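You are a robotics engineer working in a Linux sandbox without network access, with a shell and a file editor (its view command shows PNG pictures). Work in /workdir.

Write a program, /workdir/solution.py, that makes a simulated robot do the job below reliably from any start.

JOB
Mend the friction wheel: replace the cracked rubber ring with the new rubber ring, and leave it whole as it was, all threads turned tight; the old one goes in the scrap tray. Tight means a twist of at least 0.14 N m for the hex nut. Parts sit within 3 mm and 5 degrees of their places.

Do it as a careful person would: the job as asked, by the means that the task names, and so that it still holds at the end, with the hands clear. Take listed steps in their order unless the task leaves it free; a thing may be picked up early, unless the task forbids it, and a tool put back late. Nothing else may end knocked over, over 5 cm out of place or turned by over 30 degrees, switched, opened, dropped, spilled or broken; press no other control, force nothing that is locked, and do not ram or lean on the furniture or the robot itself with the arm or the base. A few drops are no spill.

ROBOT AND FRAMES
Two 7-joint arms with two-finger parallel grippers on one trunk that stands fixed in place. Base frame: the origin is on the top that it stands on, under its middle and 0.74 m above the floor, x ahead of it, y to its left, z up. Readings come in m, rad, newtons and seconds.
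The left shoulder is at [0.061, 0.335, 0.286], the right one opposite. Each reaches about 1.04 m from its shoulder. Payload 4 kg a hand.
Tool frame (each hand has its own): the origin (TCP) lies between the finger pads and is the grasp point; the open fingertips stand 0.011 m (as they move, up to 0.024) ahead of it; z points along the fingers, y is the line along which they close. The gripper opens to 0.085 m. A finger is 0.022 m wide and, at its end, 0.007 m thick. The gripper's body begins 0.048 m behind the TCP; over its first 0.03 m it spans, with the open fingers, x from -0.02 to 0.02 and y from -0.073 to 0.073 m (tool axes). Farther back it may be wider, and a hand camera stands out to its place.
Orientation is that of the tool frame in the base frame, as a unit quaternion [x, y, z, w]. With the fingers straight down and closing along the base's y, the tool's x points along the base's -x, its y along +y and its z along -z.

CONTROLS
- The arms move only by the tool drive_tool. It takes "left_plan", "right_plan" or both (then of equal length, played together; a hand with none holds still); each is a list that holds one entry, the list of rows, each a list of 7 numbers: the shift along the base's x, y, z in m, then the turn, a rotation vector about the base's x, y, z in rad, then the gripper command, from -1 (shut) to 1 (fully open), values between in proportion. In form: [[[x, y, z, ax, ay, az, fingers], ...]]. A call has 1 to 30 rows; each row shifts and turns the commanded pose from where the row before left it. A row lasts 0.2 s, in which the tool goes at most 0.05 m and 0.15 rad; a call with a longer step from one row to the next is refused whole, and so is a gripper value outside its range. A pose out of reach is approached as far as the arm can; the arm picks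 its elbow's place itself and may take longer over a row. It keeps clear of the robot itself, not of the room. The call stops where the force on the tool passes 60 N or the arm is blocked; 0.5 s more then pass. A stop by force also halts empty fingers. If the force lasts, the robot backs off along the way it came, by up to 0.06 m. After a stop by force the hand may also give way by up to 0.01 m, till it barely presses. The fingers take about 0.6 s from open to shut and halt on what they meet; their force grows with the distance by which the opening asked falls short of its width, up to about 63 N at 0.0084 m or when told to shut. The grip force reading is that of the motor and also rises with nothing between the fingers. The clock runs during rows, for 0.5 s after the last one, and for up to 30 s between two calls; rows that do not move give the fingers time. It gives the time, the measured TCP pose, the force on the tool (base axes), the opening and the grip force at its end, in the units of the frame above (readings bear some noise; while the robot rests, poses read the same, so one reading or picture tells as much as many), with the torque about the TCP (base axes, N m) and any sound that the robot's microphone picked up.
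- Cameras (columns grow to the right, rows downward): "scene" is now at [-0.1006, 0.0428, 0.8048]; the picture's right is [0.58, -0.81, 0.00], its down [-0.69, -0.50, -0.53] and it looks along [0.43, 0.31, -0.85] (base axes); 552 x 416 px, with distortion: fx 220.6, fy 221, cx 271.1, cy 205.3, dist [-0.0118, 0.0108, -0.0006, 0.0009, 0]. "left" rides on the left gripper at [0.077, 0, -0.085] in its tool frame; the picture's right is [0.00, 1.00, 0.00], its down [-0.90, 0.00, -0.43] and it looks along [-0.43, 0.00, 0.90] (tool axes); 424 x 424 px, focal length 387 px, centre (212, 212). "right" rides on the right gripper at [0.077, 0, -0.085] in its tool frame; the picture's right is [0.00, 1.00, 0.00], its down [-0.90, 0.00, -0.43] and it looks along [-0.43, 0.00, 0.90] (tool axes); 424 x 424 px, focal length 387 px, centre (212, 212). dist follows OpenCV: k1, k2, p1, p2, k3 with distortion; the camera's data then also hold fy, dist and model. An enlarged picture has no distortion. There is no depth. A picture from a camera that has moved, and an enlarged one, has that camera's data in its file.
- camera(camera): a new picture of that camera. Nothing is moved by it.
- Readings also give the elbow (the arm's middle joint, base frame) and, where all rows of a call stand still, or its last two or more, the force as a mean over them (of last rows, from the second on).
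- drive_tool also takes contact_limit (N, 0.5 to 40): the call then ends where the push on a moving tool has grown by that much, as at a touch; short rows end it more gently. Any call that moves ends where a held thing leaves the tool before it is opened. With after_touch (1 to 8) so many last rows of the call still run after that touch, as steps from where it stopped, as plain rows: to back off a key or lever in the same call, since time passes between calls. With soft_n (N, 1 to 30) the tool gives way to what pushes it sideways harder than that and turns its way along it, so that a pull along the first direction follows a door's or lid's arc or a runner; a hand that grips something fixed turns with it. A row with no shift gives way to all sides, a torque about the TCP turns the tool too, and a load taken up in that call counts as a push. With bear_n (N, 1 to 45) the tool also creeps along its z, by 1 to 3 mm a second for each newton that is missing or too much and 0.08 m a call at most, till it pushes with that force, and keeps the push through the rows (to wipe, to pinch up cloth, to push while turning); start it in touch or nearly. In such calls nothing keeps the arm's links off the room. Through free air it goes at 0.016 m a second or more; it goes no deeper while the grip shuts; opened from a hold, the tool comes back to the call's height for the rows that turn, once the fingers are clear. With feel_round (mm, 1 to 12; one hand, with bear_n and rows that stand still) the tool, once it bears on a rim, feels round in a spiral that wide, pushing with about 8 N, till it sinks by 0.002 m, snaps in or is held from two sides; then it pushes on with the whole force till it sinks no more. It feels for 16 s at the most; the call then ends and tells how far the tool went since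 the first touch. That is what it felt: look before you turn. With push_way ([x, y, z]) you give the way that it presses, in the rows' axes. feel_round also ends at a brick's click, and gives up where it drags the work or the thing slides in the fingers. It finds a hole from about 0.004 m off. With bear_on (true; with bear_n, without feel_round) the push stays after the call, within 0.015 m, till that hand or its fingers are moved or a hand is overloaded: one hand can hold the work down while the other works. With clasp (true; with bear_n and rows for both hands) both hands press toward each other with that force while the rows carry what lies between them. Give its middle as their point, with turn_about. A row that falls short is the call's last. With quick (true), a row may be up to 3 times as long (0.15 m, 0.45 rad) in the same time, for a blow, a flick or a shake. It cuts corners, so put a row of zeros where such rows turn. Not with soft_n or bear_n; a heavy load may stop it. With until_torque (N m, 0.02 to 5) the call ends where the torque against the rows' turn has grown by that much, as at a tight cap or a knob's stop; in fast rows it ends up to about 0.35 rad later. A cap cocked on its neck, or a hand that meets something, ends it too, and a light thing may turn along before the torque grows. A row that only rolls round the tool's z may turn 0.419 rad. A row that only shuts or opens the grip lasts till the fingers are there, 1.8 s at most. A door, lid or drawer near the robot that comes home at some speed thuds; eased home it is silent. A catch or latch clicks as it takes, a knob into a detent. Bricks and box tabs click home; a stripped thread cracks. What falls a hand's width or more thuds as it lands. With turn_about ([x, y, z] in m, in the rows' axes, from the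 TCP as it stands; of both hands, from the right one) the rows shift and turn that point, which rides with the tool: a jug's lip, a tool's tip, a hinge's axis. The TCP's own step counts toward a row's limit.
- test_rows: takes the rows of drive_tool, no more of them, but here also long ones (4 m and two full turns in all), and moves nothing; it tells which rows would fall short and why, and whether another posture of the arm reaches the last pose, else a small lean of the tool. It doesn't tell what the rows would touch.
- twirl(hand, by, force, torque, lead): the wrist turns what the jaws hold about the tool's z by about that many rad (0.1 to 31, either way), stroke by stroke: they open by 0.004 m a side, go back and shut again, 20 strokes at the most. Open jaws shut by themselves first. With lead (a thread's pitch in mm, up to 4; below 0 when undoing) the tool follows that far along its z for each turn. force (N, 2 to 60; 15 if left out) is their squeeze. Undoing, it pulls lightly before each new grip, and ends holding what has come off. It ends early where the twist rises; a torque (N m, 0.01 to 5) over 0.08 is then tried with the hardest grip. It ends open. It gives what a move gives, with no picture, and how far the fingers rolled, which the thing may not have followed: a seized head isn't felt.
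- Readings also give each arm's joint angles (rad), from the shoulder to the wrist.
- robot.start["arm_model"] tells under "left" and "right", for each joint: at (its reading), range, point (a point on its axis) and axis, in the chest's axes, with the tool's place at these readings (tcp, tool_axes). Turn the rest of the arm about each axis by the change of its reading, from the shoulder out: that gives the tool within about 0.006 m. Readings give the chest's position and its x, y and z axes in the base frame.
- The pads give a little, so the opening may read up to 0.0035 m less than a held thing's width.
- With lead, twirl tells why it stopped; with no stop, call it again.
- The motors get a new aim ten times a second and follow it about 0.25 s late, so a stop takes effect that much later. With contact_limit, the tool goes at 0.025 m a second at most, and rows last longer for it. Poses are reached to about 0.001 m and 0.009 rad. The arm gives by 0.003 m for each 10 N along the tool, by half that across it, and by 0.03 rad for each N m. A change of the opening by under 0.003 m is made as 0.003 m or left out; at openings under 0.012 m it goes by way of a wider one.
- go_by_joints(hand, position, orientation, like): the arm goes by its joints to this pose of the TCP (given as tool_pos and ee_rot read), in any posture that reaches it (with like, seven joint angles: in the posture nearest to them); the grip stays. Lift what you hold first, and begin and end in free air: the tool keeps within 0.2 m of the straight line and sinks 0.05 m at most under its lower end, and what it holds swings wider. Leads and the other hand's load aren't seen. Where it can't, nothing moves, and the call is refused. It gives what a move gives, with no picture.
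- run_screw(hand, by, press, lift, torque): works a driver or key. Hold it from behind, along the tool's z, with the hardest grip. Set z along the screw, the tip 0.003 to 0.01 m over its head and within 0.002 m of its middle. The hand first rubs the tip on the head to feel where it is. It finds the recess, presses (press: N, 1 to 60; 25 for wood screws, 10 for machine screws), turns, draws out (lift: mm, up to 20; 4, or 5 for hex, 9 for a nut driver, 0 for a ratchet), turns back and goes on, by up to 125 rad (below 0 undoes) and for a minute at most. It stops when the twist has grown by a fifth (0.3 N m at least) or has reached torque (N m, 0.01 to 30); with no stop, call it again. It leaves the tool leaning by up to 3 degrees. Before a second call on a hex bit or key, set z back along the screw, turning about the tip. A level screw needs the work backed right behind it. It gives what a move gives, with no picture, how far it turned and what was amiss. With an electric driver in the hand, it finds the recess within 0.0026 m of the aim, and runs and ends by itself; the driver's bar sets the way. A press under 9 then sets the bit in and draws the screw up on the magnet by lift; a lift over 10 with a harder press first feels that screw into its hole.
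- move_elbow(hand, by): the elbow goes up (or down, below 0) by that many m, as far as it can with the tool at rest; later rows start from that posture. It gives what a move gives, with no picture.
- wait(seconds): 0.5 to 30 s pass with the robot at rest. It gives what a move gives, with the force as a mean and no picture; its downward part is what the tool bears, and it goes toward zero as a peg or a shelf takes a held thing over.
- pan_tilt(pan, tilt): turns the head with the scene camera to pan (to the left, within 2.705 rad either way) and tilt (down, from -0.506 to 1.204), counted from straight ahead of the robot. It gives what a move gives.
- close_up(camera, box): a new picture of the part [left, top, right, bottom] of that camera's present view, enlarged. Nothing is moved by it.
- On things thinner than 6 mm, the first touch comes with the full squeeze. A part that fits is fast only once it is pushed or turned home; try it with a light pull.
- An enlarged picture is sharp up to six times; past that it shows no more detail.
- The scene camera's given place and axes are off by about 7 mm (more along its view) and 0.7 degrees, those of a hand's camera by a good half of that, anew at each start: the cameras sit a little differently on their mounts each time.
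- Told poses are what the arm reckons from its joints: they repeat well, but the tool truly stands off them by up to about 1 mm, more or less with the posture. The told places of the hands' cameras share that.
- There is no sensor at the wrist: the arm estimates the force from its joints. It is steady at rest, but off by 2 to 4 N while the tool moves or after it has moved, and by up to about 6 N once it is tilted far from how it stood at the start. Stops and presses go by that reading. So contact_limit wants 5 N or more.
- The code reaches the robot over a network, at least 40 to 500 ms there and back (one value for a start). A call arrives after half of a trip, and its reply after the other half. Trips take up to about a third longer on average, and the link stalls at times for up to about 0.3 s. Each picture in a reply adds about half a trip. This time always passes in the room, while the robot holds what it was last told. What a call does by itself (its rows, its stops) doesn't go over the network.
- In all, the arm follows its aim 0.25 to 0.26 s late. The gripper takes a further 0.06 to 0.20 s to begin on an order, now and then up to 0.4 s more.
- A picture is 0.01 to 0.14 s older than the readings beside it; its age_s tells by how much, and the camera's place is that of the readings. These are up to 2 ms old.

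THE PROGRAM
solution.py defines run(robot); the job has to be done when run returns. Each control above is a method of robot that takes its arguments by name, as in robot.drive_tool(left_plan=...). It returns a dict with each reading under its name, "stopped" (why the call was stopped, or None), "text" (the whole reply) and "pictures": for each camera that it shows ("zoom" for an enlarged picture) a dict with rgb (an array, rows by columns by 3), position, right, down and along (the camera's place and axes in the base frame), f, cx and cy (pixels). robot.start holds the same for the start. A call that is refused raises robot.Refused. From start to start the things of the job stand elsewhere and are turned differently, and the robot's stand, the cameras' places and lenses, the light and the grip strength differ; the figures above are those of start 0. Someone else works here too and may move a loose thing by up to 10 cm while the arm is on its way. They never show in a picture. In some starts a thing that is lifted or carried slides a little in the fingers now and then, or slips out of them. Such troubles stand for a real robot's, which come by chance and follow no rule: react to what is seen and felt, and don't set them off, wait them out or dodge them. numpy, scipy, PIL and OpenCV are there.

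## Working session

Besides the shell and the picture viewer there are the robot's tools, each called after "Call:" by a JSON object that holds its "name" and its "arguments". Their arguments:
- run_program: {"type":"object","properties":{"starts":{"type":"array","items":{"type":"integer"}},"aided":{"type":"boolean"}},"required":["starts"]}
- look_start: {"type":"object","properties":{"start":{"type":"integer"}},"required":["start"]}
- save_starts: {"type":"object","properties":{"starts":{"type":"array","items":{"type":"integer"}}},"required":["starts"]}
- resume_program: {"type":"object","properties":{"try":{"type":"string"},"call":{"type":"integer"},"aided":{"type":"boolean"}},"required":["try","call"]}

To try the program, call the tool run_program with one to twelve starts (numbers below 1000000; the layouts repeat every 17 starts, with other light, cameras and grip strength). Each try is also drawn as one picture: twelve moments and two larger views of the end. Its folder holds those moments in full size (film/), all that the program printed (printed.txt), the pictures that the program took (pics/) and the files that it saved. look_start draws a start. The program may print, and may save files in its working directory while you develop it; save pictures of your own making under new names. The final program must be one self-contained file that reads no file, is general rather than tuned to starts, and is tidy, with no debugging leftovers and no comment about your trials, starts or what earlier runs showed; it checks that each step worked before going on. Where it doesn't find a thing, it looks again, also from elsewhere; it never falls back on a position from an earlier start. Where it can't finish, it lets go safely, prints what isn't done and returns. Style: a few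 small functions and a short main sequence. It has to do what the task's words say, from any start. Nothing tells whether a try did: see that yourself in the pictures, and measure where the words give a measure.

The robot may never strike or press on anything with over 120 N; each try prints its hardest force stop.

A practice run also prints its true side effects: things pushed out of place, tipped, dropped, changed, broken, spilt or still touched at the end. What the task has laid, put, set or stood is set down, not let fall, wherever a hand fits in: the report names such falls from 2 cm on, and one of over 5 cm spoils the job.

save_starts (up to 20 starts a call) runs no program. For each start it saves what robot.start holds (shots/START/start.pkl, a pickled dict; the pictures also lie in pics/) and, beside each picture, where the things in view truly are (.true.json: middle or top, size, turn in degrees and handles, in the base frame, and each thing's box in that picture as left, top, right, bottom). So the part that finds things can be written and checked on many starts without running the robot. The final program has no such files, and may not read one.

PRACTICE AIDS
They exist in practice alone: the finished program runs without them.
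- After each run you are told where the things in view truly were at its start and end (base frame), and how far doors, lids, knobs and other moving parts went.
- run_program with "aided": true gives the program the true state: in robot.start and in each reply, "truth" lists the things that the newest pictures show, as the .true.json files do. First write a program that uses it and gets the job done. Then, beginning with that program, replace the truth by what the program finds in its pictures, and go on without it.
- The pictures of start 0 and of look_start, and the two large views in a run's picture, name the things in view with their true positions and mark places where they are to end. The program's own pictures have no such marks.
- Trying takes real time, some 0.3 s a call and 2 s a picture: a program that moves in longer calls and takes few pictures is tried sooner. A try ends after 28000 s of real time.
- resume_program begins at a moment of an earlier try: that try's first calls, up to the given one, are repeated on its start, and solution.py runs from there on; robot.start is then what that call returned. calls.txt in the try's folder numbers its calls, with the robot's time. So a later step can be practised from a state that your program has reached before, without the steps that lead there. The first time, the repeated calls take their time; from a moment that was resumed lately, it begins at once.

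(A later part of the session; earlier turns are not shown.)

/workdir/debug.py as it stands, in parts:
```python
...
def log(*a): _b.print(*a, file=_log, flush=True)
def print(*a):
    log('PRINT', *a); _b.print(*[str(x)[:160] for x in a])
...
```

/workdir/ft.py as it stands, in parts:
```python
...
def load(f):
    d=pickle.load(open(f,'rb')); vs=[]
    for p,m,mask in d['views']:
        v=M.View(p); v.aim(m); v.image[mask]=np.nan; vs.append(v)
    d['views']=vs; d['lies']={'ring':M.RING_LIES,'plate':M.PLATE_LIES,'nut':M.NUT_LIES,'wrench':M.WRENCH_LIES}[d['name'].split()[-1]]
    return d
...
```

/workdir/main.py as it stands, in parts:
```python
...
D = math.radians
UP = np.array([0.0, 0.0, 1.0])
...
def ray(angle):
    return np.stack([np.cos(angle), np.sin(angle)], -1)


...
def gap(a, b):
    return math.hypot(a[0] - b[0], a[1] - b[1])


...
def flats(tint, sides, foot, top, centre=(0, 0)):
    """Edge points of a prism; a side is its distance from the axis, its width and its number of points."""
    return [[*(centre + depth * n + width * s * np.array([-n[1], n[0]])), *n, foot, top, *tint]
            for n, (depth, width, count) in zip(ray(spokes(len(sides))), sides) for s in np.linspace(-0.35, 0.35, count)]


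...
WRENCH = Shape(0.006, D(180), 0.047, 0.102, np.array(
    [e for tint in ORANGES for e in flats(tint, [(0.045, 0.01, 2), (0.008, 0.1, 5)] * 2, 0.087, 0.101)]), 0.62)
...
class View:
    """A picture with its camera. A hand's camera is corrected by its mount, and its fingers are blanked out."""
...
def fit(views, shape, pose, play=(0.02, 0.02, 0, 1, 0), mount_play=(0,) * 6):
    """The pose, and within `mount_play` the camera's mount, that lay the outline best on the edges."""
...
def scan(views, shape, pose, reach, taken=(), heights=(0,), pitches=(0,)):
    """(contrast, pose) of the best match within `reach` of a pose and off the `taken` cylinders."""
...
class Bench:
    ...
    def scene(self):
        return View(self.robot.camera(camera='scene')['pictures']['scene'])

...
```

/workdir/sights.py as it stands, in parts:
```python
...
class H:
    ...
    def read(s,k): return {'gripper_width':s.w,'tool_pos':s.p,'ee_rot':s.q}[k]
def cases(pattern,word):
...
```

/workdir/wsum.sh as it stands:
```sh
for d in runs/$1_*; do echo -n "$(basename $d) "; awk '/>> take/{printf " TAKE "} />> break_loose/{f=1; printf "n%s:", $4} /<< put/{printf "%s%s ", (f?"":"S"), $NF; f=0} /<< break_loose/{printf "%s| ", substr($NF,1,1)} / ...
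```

```bash
cd /workdir && cat > wt.py <<'E'
from sights import *
import sys
A = M.WRENCH; B = M.WRENCH._replace(anywhere=True)
rows = []
for pat in sys.argv[1:]:
    for f, v, old in cases(pat, 'wrench'):
        if old is None or abs(old[2]) > 0.007: continue
        out = []
        for sh in A, B:
            s, p = M.scan([v], sh, np.r_[old[:4], 0] + (0.002, 0.002, 0, 0, 0), 0.1); p = M.fit([v], sh, p); out.append((s, p))
        d = M.gap(out[0][1], out[1][1]); rows.append((out[0][0], out[1][0], d))
        if d > 0.001 or min(out[0][0], out[1][0]) < 0.66: print(f, '%.2f %.2f %.4f' % rows[-1], out[0][1][:2], out[1][1][:2])
print(len(rows), np.percentile(rows, [0, 5, 50, 95, 100], axis=0))
E
python3 wt.py '067_*' '059_*' '056_*' 2>&1 | tail -60
```

```text
runs/067_start318/pics/037_right.png 0.31 0.36 0.0211 [ 0.1628 -0.1265] [ 0.1481 -0.1416]
runs/067_start325/pics/037_right.png 0.32 0.41 0.0220 [ 0.1736 -0.2557] [ 0.1803 -0.2347]
runs/067_start325/pics/108_right.png 0.26 0.16 0.0986 [ 0.173  -0.1067] [ 0.1583 -0.2042]
runs/067_start325/pics/176_right.png 0.63 0.69 0.0387 [0.1378 0.0973] [0.1574 0.064 ]
runs/067_start325/pics/185_right.png 0.60 0.66 0.0278 [0.1428 0.0882] [0.157  0.0643]
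runs/067_start325/pics/193_right.png 0.63 0.65 0.0422 [0.1361 0.1006] [0.1574 0.0641]
runs/067_start325/pics/202_right.png 0.61 0.67 0.0379 [0.1378 0.0965] [0.1572 0.064 ]
runs/067_start325/pics/211_right.png 0.65 0.71 0.0384 [0.1379 0.097 ] [0.1573 0.0638]
runs/067_start325/pics/215_right.png 0.85 0.59 0.0003 [0.1586 0.0617] [0.1588 0.0619]
runs/067_start325/pics/219_right.png 0.60 0.66 0.0397 [0.1371 0.0983] [0.1573 0.0641]
runs/067_start327/pics/037_right.png 0.34 0.40 0.0312 [ 0.1746 -0.1235] [ 0.1795 -0.1543]
runs/067_start337/pics/038_right.png 0.35 0.42 0.0240 [ 0.1882 -0.1532] [ 0.209  -0.1411]
runs/067_start342/pics/039_right.png 0.26 0.33 0.0022 [ 0.1789 -0.2632] [ 0.1808 -0.2643]
runs/067_start349/pics/036_right.png 0.29 0.37 0.0130 [ 0.1778 -0.2577] [ 0.1829 -0.2458]
runs/067_start352/pics/040_right.png 0.35 0.42 0.0080 [ 0.168  -0.1469] [ 0.1756 -0.1495]
runs/067_start353/pics/044_left.png 0.23 0.31 0.0535 [0.1581 0.0321] [0.2115 0.0292]
runs/067_start354/pics/038_right.png 0.38 0.41 0.0394 [ 0.201  -0.1753] [ 0.1935 -0.1367]
runs/067_start354/pics/074_right.png 0.86 0.57 0.0058 [ 0.297  -0.0733] [ 0.3028 -0.0736]
runs/067_start354/pics/078_right.png 0.49 0.27 0.0337 [ 0.1776 -0.1474] [ 0.1699 -0.1146]
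runs/067_start354/pics/083_right.png 0.73 0.56 0.0046 [ 0.3049 -0.064 ] [ 0.3003 -0.0645]
runs/067_start356/pics/037_right.png 0.03 0.05 0.0329 [ 0.2473 -0.1185] [ 0.2274 -0.0923]
runs/067_start356/pics/146_right.png 0.87 0.76 0.0027 [0.1328 0.0062] [0.1355 0.0068]
runs/059_start347/pics/038_right.png 0.42 0.44 0.0354 [ 0.2054 -0.2002] [ 0.1741 -0.2166]
runs/059_start348/pics/039_right.png 0.30 0.39 0.0270 [ 0.1764 -0.2575] [ 0.1895 -0.2338]
runs/059_start349/pics/036_right.png 0.27 0.38 0.0135 [ 0.1705 -0.2527] [ 0.1827 -0.2468]
runs/059_start350/pics/043_left.png 0.02 0.06 0.0136 [ 0.1581 -0.0256] [ 0.1657 -0.0144]
runs/059_start351/pics/037_right.png 0.04 0.07 0.0080 [ 0.1737 -0.2033] [ 0.1712 -0.2109]
runs/059_start352/pics/040_right.png 0.35 0.43 0.0108 [ 0.1681 -0.1475] [ 0.1788 -0.1487]
runs/059_start353/pics/044_left.png 0.23 0.30 0.0529 [0.1586 0.031 ] [0.2115 0.0298]
runs/059_start354/pics/038_right.png 0.38 0.42 0.0279 [ 0.1612 -0.1289] [ 0.186  -0.1418]
runs/059_start354/pics/117_right.png 0.39 0.29 0.0357 [ 0.1381 -0.1317] [ 0.1697 -0.1153]
runs/059_start354/pics/223_right.png 0.79 0.63 0.0001 [ 0.3394 -0.1798] [ 0.3395 -0.1799]
runs/059_start355/pics/039_right.png 0.29 0.37 0.0468 [ 0.1493 -0.2422] [ 0.1598 -0.1966]
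runs/059_start356/pics/037_right.png 0.03 0.06 0.0111 [ 0.2162 -0.0881] [ 0.2266 -0.092 ]
runs/059_start356/pics/173_right.png 0.87 0.56 0.0001 [ 0.3081 -0.1326] [ 0.3081 -0.1325]
runs/059_start356/pics/178_right.png 0.71 0.56 0.0007 [ 0.3014 -0.1254] [ 0.3014 -0.126 ]
runs/059_start358/pics/039_right.png 0.24 0.38 0.0136 [ 0.1712 -0.1918] [ 0.1646 -0.18  ]
runs/056_start337/pics/039_right.png 0.37 0.45 0.0187 [ 0.1889 -0.1525] [ 0.205 -0.143]
runs/056_start338/pics/039_right.png 0.31 0.42 0.0227 [ 0.1715 -0.2112] [ 0.1763 -0.2333]
runs/056_start339/pics/037_right.png 0.00 0.00 0.0000 [0.1205 0.014 ] [0.1205 0.014 ]
runs/056_start341/pics/037_right.png 0.26 0.41 0.0085 [ 0.171 -0.197] [ 0.1681 -0.189 ]
runs/056_start342/pics/039_right.png 0.28 0.37 0.0116 [ 0.1727 -0.2567] [ 0.1808 -0.2484]
runs/056_start343/pics/036_right.png 0.32 0.39 0.0201 [ 0.1983 -0.25  ] [ 0.1878 -0.2328]
runs/056_start344/pics/037_right.png 0.39 0.42 0.0573 [ 0.1866 -0.195 ] [ 0.1846 -0.1377]
runs/056_start345/pics/038_right.png 0.30 0.37 0.0182 [ 0.1745 -0.2576] [ 0.178  -0.2398]
134 [[0.     0.     0.    ]
 [0.2366 0.2795 0.    ]
 [0.8634 0.7191 0.0002]
 [0.9096 0.7941 0.0395]
 [0.9274 0.8441 0.0986]]
```

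```bash
cd /workdir && cat > wt2.py <<'E'
from sights import *
import sys, pickle
def mk(t, ends=2): return M.WRENCH._replace(edges=np.array(M.flats(np.r_[t, 0.65, 0.75], [(0.045, 0.01, ends), (0.008, 0.1, 5)] * 2, 0.087, 0.101)))
S = dict(two=M.WRENCH, one=mk((1.5, 0, -1.5)), one4=mk((1.5, 0, -1.5), 4), soft4=mk((0.9, 0, -0.9), 4), rg4=mk((1.3, -0.4, -0.9), 4))
def pic(f):
    j = json.load(open(f[:-4] + '.json')); p = {a: (np.array(v) if isinstance(v, list) else v) for a, v in j.items()}; p['rgb'] = np.array(Image.open(f).convert('RGB')); return p
if sys.argv[1] == 'scene':
    for d in sorted(glob.glob('runs/059_*') + glob.glob('runs/055_*')):
        L = open(d + '/log.txt').read()
        m = re.findall(r'<< sight\s+wrench\s+(?:[\d.]+\s+)?-> True \[(.*)\]', L); true = np.array(m[1].split(), float)
        f = [f for f in sorted(glob.glob(d + '/pics/*scene.png')) if '000_' not in f][0]; v = M.View(pic(f)); line = d[5:]
        for n, sh in S.items():
            a = M.scan([v], sh, true, 0.03)[0]; b = M.scan([v], sh, np.array([0.18, 0, 0.006, 0, 0]), 0.8, [(*true[:2], 0.06, 0)])[0]
            line += ' | %s %.2f %.2f' % (n, a, b)
        print(line, flush=True)
else:
    rows = []
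    for pat in sys.argv[1:]:
        for f, v, old in cases(pat, 'wrench'):
            if old is None or abs(old[2]) > 0.007: continue
            out = [M.scan([v], sh, np.r_[old[:4], 0] + (0.002, 0.002, 0, 0, 0), 0.1) for sh in S.values()]
            if out[0][0] < 0.55: continue
            ps = [M.fit([v], sh, o[1]) for sh, o in zip(S.values(), out)]
            d = [M.gap(p, ps[0]) for p in ps]; rows.append([o[0] for o in out])
            if max(d) > 0.001 or min(rows[-1]) < 0.66: print(f, np.round(rows[-1], 2), np.round(d, 4))
    print(len(rows), np.percentile(rows, [0, 5, 50], axis=0))
E
python3 wt2.py '067_*' '059_*' '056_*' > /tmp/a.txt 2>&1 & python3 wt2.py scene; wait; cat /tmp/a.txt
```

```text
055_start325 | two 0.68 0.46 | one 0.84 0.70 | one4 0.84 0.66 | soft4 0.63 0.50 | rg4 0.72 0.60
055_start326 | two 0.75 0.50 | one 0.90 0.75 | one4 0.90 0.72 | soft4 0.71 0.55 | rg4 0.80 0.66
055_start327 | two 0.80 0.61 | one 0.93 0.79 | one4 0.93 0.79 | soft4 0.77 0.57 | rg4 0.85 0.67
055_start328 | two 0.76 0.46 | one 0.90 0.67 | one4 0.91 0.67 | soft4 0.73 0.51 | rg4 0.81 0.61
055_start329 | two 0.75 0.45 | one 0.90 0.69 | one4 0.90 0.68 | soft4 0.72 0.49 | rg4 0.81 0.61
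055_start330 | two 0.80 0.54 | one 0.93 0.72 | one4 0.94 0.72 | soft4 0.77 0.56 | rg4 0.86 0.65
055_start331 | two 0.79 0.64 | one 0.92 0.78 | one4 0.93 0.75 | soft4 0.75 0.58 | rg4 0.84 0.64
055_start332 | two 0.70 0.43 | one 0.86 0.66 | one4 0.86 0.62 | soft4 0.66 0.48 | rg4 0.75 0.58
055_start333 | two 0.77 0.51 | one 0.91 0.73 | one4 0.91 0.67 | soft4 0.74 0.54 | rg4 0.82 0.63
055_start334 | two 0.73 0.48 | one 0.88 0.70 | one4 0.89 0.67 | soft4 0.71 0.52 | rg4 0.79 0.62
055_start335 | two 0.73 0.48 | one 0.89 0.70 | one4 0.88 0.68 | soft4 0.69 0.50 | rg4 0.78 0.60
055_start336 | two 0.78 0.42 | one 0.91 0.60 | one4 0.91 0.56 | soft4 0.73 0.45 | rg4 0.82 0.51
059_start347 | two 0.70 0.43 | one 0.86 0.64 | one4 0.86 0.62 | soft4 0.65 0.48 | rg4 0.74 0.57
059_start348 | two 0.71 0.46 | one 0.87 0.67 | one4 0.85 0.67 | soft4 0.66 0.52 | rg4 0.75 0.62
059_start349 | two 0.69 0.40 | one 0.86 0.62 | one4 0.86 0.58 | soft4 0.65 0.43 | rg4 0.74 0.53
059_start350 | two 0.81 0.40 | one 0.93 0.60 | one4 0.93 0.60 | soft4 0.77 0.46 | rg4 0.84 0.55
059_start351 | two 0.76 0.51 | one 0.90 0.75 | one4 0.90 0.72 | soft4 0.72 0.55 | rg4 0.81 0.66
059_start352 | two 0.70 0.48 | one 0.86 0.71 | one4 0.85 0.68 | soft4 0.65 0.51 | rg4 0.74 0.63
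059_start353 | two 0.74 0.46 | one 0.89 0.68 | one4 0.89 0.65 | soft4 0.70 0.49 | rg4 0.79 0.59
059_start354 | two 0.71 0.51 | one 0.87 0.72 | one4 0.87 0.70 | soft4 0.67 0.55 | rg4 0.76 0.64
059_start355 | two 0.76 0.45 | one 0.90 0.66 | one4 0.91 0.63 | soft4 0.72 0.48 | rg4 0.81 0.58
059_start356 | two 0.75 0.46 | one 0.89 0.72 | one4 0.89 0.70 | soft4 0.70 0.52 | rg4 0.79 0.63
059_start357 | two 0.12 0.42 | one 0.17 0.63 | one4 0.15 0.62 | soft4 0.09 0.46 | rg4 0.11 0.56
059_start358 | two 0.73 0.44 | one 0.89 0.60 | one4 0.89 0.58 | soft4 0.70 0.42 | rg4 0.79 0.52
runs/067_start325/pics/176_right.png [0.63 0.71 0.77 0.66 0.74] [0.     0.0596 0.0668 0.0924 0.0946]
runs/067_start325/pics/185_right.png [0.6  0.71 0.73 0.61 0.68] [0.     0.0116 0.0594 0.0556 0.0505]
runs/067_start325/pics/193_right.png [0.63 0.72 0.76 0.63 0.71] [0.     0.0237 0.0681 0.0679 0.0681]
runs/067_start325/pics/202_right.png [0.61 0.7  0.74 0.62 0.69] [0.     0.0341 0.0671 0.0923 0.0937]
runs/067_start325/pics/211_right.png [0.65 0.78 0.76 0.62 0.68] [0.     0.0351 0.0374 0.0373 0.0613]
runs/067_start325/pics/219_right.png [0.6  0.72 0.75 0.62 0.7 ] [0.     0.0121 0.0687 0.066  0.066 ]
runs/067_start354/pics/083_right.png [0.73 0.81 0.83 0.73 0.77] [0.     0.0007 0.0012 0.001  0.0012]
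runs/067_start356/pics/097_right.png [0.87 0.96 0.95 0.81 0.88] [0.     0.0002 0.001  0.0011 0.0011]
runs/067_start356/pics/121_right.png [0.87 0.96 0.95 0.82 0.88] [0.     0.0001 0.0021 0.0008 0.0022]
runs/067_start356/pics/146_right.png [0.87 0.96 0.96 0.83 0.89] [0.     0.0029 0.0029 0.0029 0.0029]
102 [[0.5995 0.6983 0.7325 0.6102 0.6788]
 [0.6541 0.7657 0.7744 0.6612 0.7371]
 [0.8827 0.9675 0.9661 0.8496 0.9062]]
```

```bash
cd /workdir && sed -i 's/^S = dict.*/def an(sh, **k): return sh._replace(anywhere=True, **k)\nS = dict(two=M.WRENCH, any=an(mk((1, 0, -1))), any3=an(mk((1, 0, -1), 3)), g4=an(mk((1, 0, -1)), grain=0.004), g43=an(mk((1, 0, -1), 3), grain=0.004))/' wt2.py && (python3 wt2.py '067_*' '059_*' '056_*' > /tmp/a.txt 2>&1 & python3 wt2.py scene; wait; cat /tmp/a.txt)
```

```text
055_start325 | two 0.68 0.46 | any 0.62 0.56 | any3 0.62 0.57 | g4 0.53 0.47 | g43 0.54 0.48
055_start326 | two 0.75 0.50 | any 0.63 0.52 | any3 0.64 0.53 | g4 0.50 0.44 | g43 0.51 0.45
055_start327 | two 0.80 0.61 | any 0.75 0.73 | any3 0.76 0.72 | g4 0.68 0.63 | g43 0.69 0.63
055_start328 | two 0.76 0.46 | any 0.72 0.58 | any3 0.73 0.59 | g4 0.61 0.52 | g43 0.62 0.52
055_start329 | two 0.75 0.45 | any 0.72 0.52 | any3 0.72 0.53 | g4 0.63 0.42 | g43 0.64 0.44
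055_start330 | two 0.80 0.54 | any 0.69 0.58 | any3 0.70 0.59 | g4 0.55 0.51 | g43 0.55 0.53
055_start331 | two 0.79 0.64 | any 0.74 0.58 | any3 0.75 0.59 | g4 0.66 0.49 | g43 0.68 0.50
055_start332 | two 0.70 0.43 | any 0.68 0.59 | any3 0.69 0.61 | g4 0.60 0.50 | g43 0.60 0.51
055_start333 | two 0.77 0.51 | any 0.69 0.59 | any3 0.70 0.57 | g4 0.60 0.49 | g43 0.60 0.49
055_start334 | two 0.73 0.48 | any 0.68 0.60 | any3 0.69 0.62 | g4 0.63 0.51 | g43 0.64 0.52
055_start335 | two 0.73 0.48 | any 0.68 0.55 | any3 0.68 0.53 | g4 0.56 0.49 | g43 0.57 0.48
055_start336 | two 0.78 0.42 | any 0.66 0.56 | any3 0.68 0.55 | g4 0.58 0.46 | g43 0.59 0.46
059_start347 | two 0.70 0.43 | any 0.64 0.56 | any3 0.65 0.55 | g4 0.54 0.48 | g43 0.53 0.47
059_start348 | two 0.71 0.46 | any 0.69 0.59 | any3 0.69 0.60 | g4 0.57 0.50 | g43 0.58 0.51
059_start349 | two 0.69 0.40 | any 0.64 0.53 | any3 0.65 0.55 | g4 0.59 0.44 | g43 0.59 0.44
059_start350 | two 0.81 0.40 | any 0.76 0.55 | any3 0.77 0.54 | g4 0.69 0.44 | g43 0.70 0.44
059_start351 | two 0.76 0.51 | any 0.66 0.53 | any3 0.67 0.54 | g4 0.60 0.47 | g43 0.61 0.47
059_start352 | two 0.70 0.48 | any 0.63 0.57 | any3 0.64 0.55 | g4 0.57 0.52 | g43 0.59 0.52
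059_start353 | two 0.74 0.46 | any 0.67 0.53 | any3 0.69 0.52 | g4 0.56 0.49 | g43 0.57 0.47
059_start354 | two 0.71 0.51 | any 0.67 0.64 | any3 0.68 0.62 | g4 0.58 0.59 | g43 0.59 0.56
059_start355 | two 0.76 0.45 | any 0.72 0.58 | any3 0.72 0.56 | g4 0.61 0.54 | g43 0.62 0.52
059_start356 | two 0.75 0.46 | any 0.61 0.55 | any3 0.62 0.53 | g4 0.50 0.49 | g43 0.51 0.47
059_start357 | two 0.12 0.42 | any 0.21 0.48 | any3 0.20 0.48 | g4 0.18 0.47 | g43 0.17 0.47
059_start358 | two 0.73 0.44 | any 0.66 0.56 | any3 0.66 0.53 | g4 0.56 0.47 | g43 0.56 0.45
runs/067_start325/pics/048_right.png [0.9  0.76 0.78 0.78 0.79] [0.     0.0001 0.0001 0.0016 0.0016]
runs/067_start325/pics/176_right.png [0.63 0.69 0.71 0.71 0.73] [0.     0.0387 0.0386 0.0386 0.0386]
runs/067_start325/pics/185_right.png [0.6  0.66 0.68 0.7  0.72] [0.     0.0278 0.0278 0.0278 0.0278]
runs/067_start325/pics/193_right.png [0.63 0.65 0.66 0.68 0.7 ] [0.     0.0423 0.0422 0.0422 0.0422]
runs/067_start325/pics/202_right.png [0.61 0.67 0.68 0.7  0.72] [0.     0.0379 0.0378 0.0379 0.0378]
runs/067_start325/pics/211_right.png [0.65 0.71 0.73 0.72 0.73] [0.     0.0384 0.0384 0.0384 0.0384]
runs/067_start325/pics/215_right.png [0.85 0.59 0.62 0.69 0.7 ] [0.     0.0003 0.0002 0.0002 0.0002]
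runs/067_start325/pics/219_right.png [0.6  0.66 0.68 0.7  0.72] [0.     0.0397 0.0396 0.0397 0.0397]
runs/067_start354/pics/074_right.png [0.86 0.57 0.59 0.53 0.56] [0.     0.0058 0.0058 0.0057 0.0054]
runs/067_start354/pics/083_right.png [0.73 0.56 0.58 0.44 0.44] [0.     0.0046 0.0048 0.0047 0.0013]
runs/067_start356/pics/146_right.png [0.87 0.76 0.75 0.76 0.75] [0.     0.0027 0.0003 0.0029 0.0003]
runs/059_start354/pics/223_right.png [0.79 0.63 0.67 0.7  0.72] [0.     0.0001 0.0002 0.0001 0.0001]
runs/059_start356/pics/173_right.png [0.87 0.56 0.58 0.56 0.58] [0.     0.0001 0.0003 0.0001 0.0004]
runs/059_start356/pics/178_right.png [0.71 0.56 0.59 0.51 0.51] [0.     0.0007 0.0007 0.0006 0.0009]
runs/056_start380/pics/041_left.png [0.78 0.78 0.79 0.66 0.68] [0.     0.0002 0.0002 0.0002 0.0003]
102 [[0.5995 0.5585 0.581  0.4384 0.4395]
 [0.6541 0.6314 0.6625 0.6719 0.6834]
 [0.8827 0.7389 0.759  0.7625 0.7809]]
```

```bash
cd /workdir && cat > held.py <<'E'
import pickle, sys, glob, numpy as np, cv2
from main import *
np.set_printoptions(precision=1, suppress=True, linewidth=200)
class H:
    def __init__(s, d): s.st = d['state']; s.mount = d['mount']
    def read(s, n): return np.array(s.st['right_' + n])
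def samples():
    for f in sorted(glob.glob('runs/*/held_*.pkl'), key=lambda f: (f.split('/')[1], int(f.split('_')[-1][:-4]))):
        d = pickle.load(open(f, 'rb')); h = H(d)
        t = [t for t in d['truth'] if 'socket' in t['name']]
        if not t: continue
        t = t[0]
        pos, rot = h.read('tool_pos'), Rot.from_quat(h.read('ee_rot')); yaw, lean, _ = rot.as_euler('ZYX')
        nominal = np.r_[pos + rot.apply(d['grip'][2]), yaw, lean - d['grip'][1]]
        axis = np.array(t['handles'][0]) - t['centre']; pitch = D(t['tilt']) * np.sign(axis[:2] @ ray(yaw))
        mid = (np.array(t['handles'][0]) + t['centre']) / 2
        true = np.r_[mid - 0.0715 * Rot.from_euler('ZY', [yaw, pitch]).apply(UP), yaw, pitch]
        yield f, d, h, nominal, true
def local(p, ref):
    v = Rot.from_euler('Z', -ref[3]).apply(p[:3] - ref[:3]) * 1000
    return np.r_[v, math.degrees(p[4] - ref[4])]
if __name__ == '__main__':
    ims = []
    for f, d, h, nominal, true in samples():
        print(f[5:], local(true, nominal), 'w %.4f' % h.read('gripper_width'))
        ims.append(cv2.resize(d['pic']['rgb'][40:, 130:300], None, fx=0.62, fy=0.62, interpolation=cv2.INTER_AREA))
    cv2.imwrite('/tmp/m.png', np.vstack([np.hstack(ims[i:i + 12]) for i in range(0, 48, 12)])[..., ::-1])
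E
python3 held.py; bash wsum.sh 068
```

```text
068_start325/held_1.pkl [-3.8  0.4  1.1  0.3] w 0.0157
068_start325/held_2.pkl [-1.8 -0.3  0.2 -0.9] w 0.0157
068_start325/held_3.pkl [-4.7  0.3 -5.4  1. ] w 0.0160
068_start325/held_4.pkl [-4.9  0.2 -4.6  1.2] w 0.0160
068_start325/held_5.pkl [-3.6 -0.2 -4.2  1. ] w 0.0160
068_start325/held_6.pkl [-3.7 -0.1 -3.4  0.9] w 0.0160
068_start325/held_7.pkl [-5.2 -0.7 -4.5  2.1] w 0.0160
068_start325/held_8.pkl [-4.5 -0.3 -3.8  2.1] w 0.0160
068_start325/held_9.pkl [-2.3  0.8  0.1  0.2] w 0.0157
068_start325/held_10.pkl [-0.6 -0.1  0.2 -1.1] w 0.0157
068_start325/held_11.pkl [-1.7 -0.2  1.3 -0.1] w 0.0157
068_start327/held_1.pkl [1.7 0.4 1.1 0.1] w 0.0156
068_start327/held_2.pkl [1.7 0.3 0.4 0.2] w 0.0156
068_start327/held_3.pkl [ 1.3 -0.   1.   0.1] w 0.0156
068_start327/held_4.pkl [2.4 0.3 0.4 0. ] w 0.0156
068_start327/held_5.pkl [ 2.6  0.2  0.1 -0.3] w 0.0156
068_start327/held_6.pkl [ 3.1 -0.3  0.6 -1.1] w 0.0156
068_start329/held_1.pkl [-0.4 -0.2  1.6  0.2] w 0.0156
068_start329/held_2.pkl [ 0.2 -0.2  0.7 -0. ] w 0.0156
068_start329/held_3.pkl [ 0.5  0.1  0.5 -0.1] w 0.0156
068_start329/held_4.pkl [0.4 0.2 0.3 0.3] w 0.0156
068_start337/held_1.pkl [ 2.   0.3  1.  -0.1] w 0.0155
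068_start337/held_2.pkl [ 2.6 -0.5  0.5 -0.4] w 0.0155
068_start337/held_3.pkl [ 2.1 -0.2  1.2 -0.1] w 0.0155
068_start337/held_4.pkl [ 2.1  0.3  1.2 -0.1] w 0.0155
068_start337/held_5.pkl [ 1.7 -0.3  0.7  0.1] w 0.0155
068_start349/held_1.pkl [ 1.3  0.3  0.9 -0.7] w 0.0157
068_start349/held_2.pkl [ 1.1  0.4  1.  -0.9] w 0.0157
068_start349/held_3.pkl [0.4 0.2 0.2 0. ] w 0.0157
068_start349/held_4.pkl [ 0.4  0.7  0.2 -0.3] w 0.0157
068_start349/held_5.pkl [-0.2 -0.1  0.4  0. ] w 0.0157
068_start349/held_6.pkl [ 0.6 -0.4  0.7 -0.1] w 0.0157
068_start349/held_7.pkl [-3.1 -0.3 -4.8  2.4] w 0.0160
068_start353/held_1.pkl [-1.4 -0.5 -2.1  1.2] w 0.0156
068_start353/held_2.pkl [-1.3  0.5 -2.2  1. ] w 0.0156
068_start353/held_3.pkl [-0.6  0.7 -1.7  0.9] w 0.0156
068_start353/held_4.pkl [-1.   0.  -1.7  1. ] w 0.0156
068_start354/held_1.pkl [ 1.4  0.8 -0.  -0.3] w 0.0156
068_start354/held_2.pkl [0.4 1.  0.4 0.2] w 0.0156
068_start354/held_3.pkl [ 2.4 -0.3  0.2 -0.8] w 0.0156
068_start354/held_4.pkl [0.7 0.5 0.3 0.9] w 0.0156
068_start356/held_1.pkl [2.7 1.1 0.7 0.1] w 0.0157
068_start356/held_2.pkl [ 2.7 -0.   0.7  0.1] w 0.0157
068_start356/held_3.pkl [ 1.4 -0.3  1.   0.9] w 0.0157
068_start356/held_4.pkl [ 2.5  0.4 -0.   0.1] w 0.0157
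068_start356/held_5.pkl [2.9 0.2 1.1 0. ] w 0.0157
068_start356/held_6.pkl [ 2.9  0.6  0.3 -0.2] w 0.0157
068_start356/held_7.pkl [ 0.2 -0.8 -2.2  1.7] w 0.0157
068_start325  TAKE n0:0.0000 T| n1:0.0058 F| S0.0058  TAKE n1:0.0046 F| S0.0047  TAKE n1:0.0055 F| S0.0056  TAKE n2:-0.0001 T| S-0.0001 
068_start327  TAKE n0:-0.0003 T| n1:-0.0003 T| n2:-0.0000 T| S0.0000 
068_start329  TAKE n0:-0.0004 T| n1:-0.0013 T| n2:-0.0002 T| S-0.0003 
068_start337  TAKE n0:-0.0001 T| n1:-0.0000 T| n2:-0.0011 T| S0.0002 
068_start349  TAKE n0:0.0001 T| n1:0.0000 T| n2:0.0000 T| S0.0359 
068_start353  TAKE n0:0.0014 T| n1:0.0026 T| n2:0.0025 T| S0.0028 
068_start354  TAKE n0:0.0001 T| n1:-0.0009 T| n2:-0.0012 T| S0.0001 
068_start356  TAKE n0:-0.0002 T| n1:-0.0004 T| n2:-0.0001 T| S0.0033 
```

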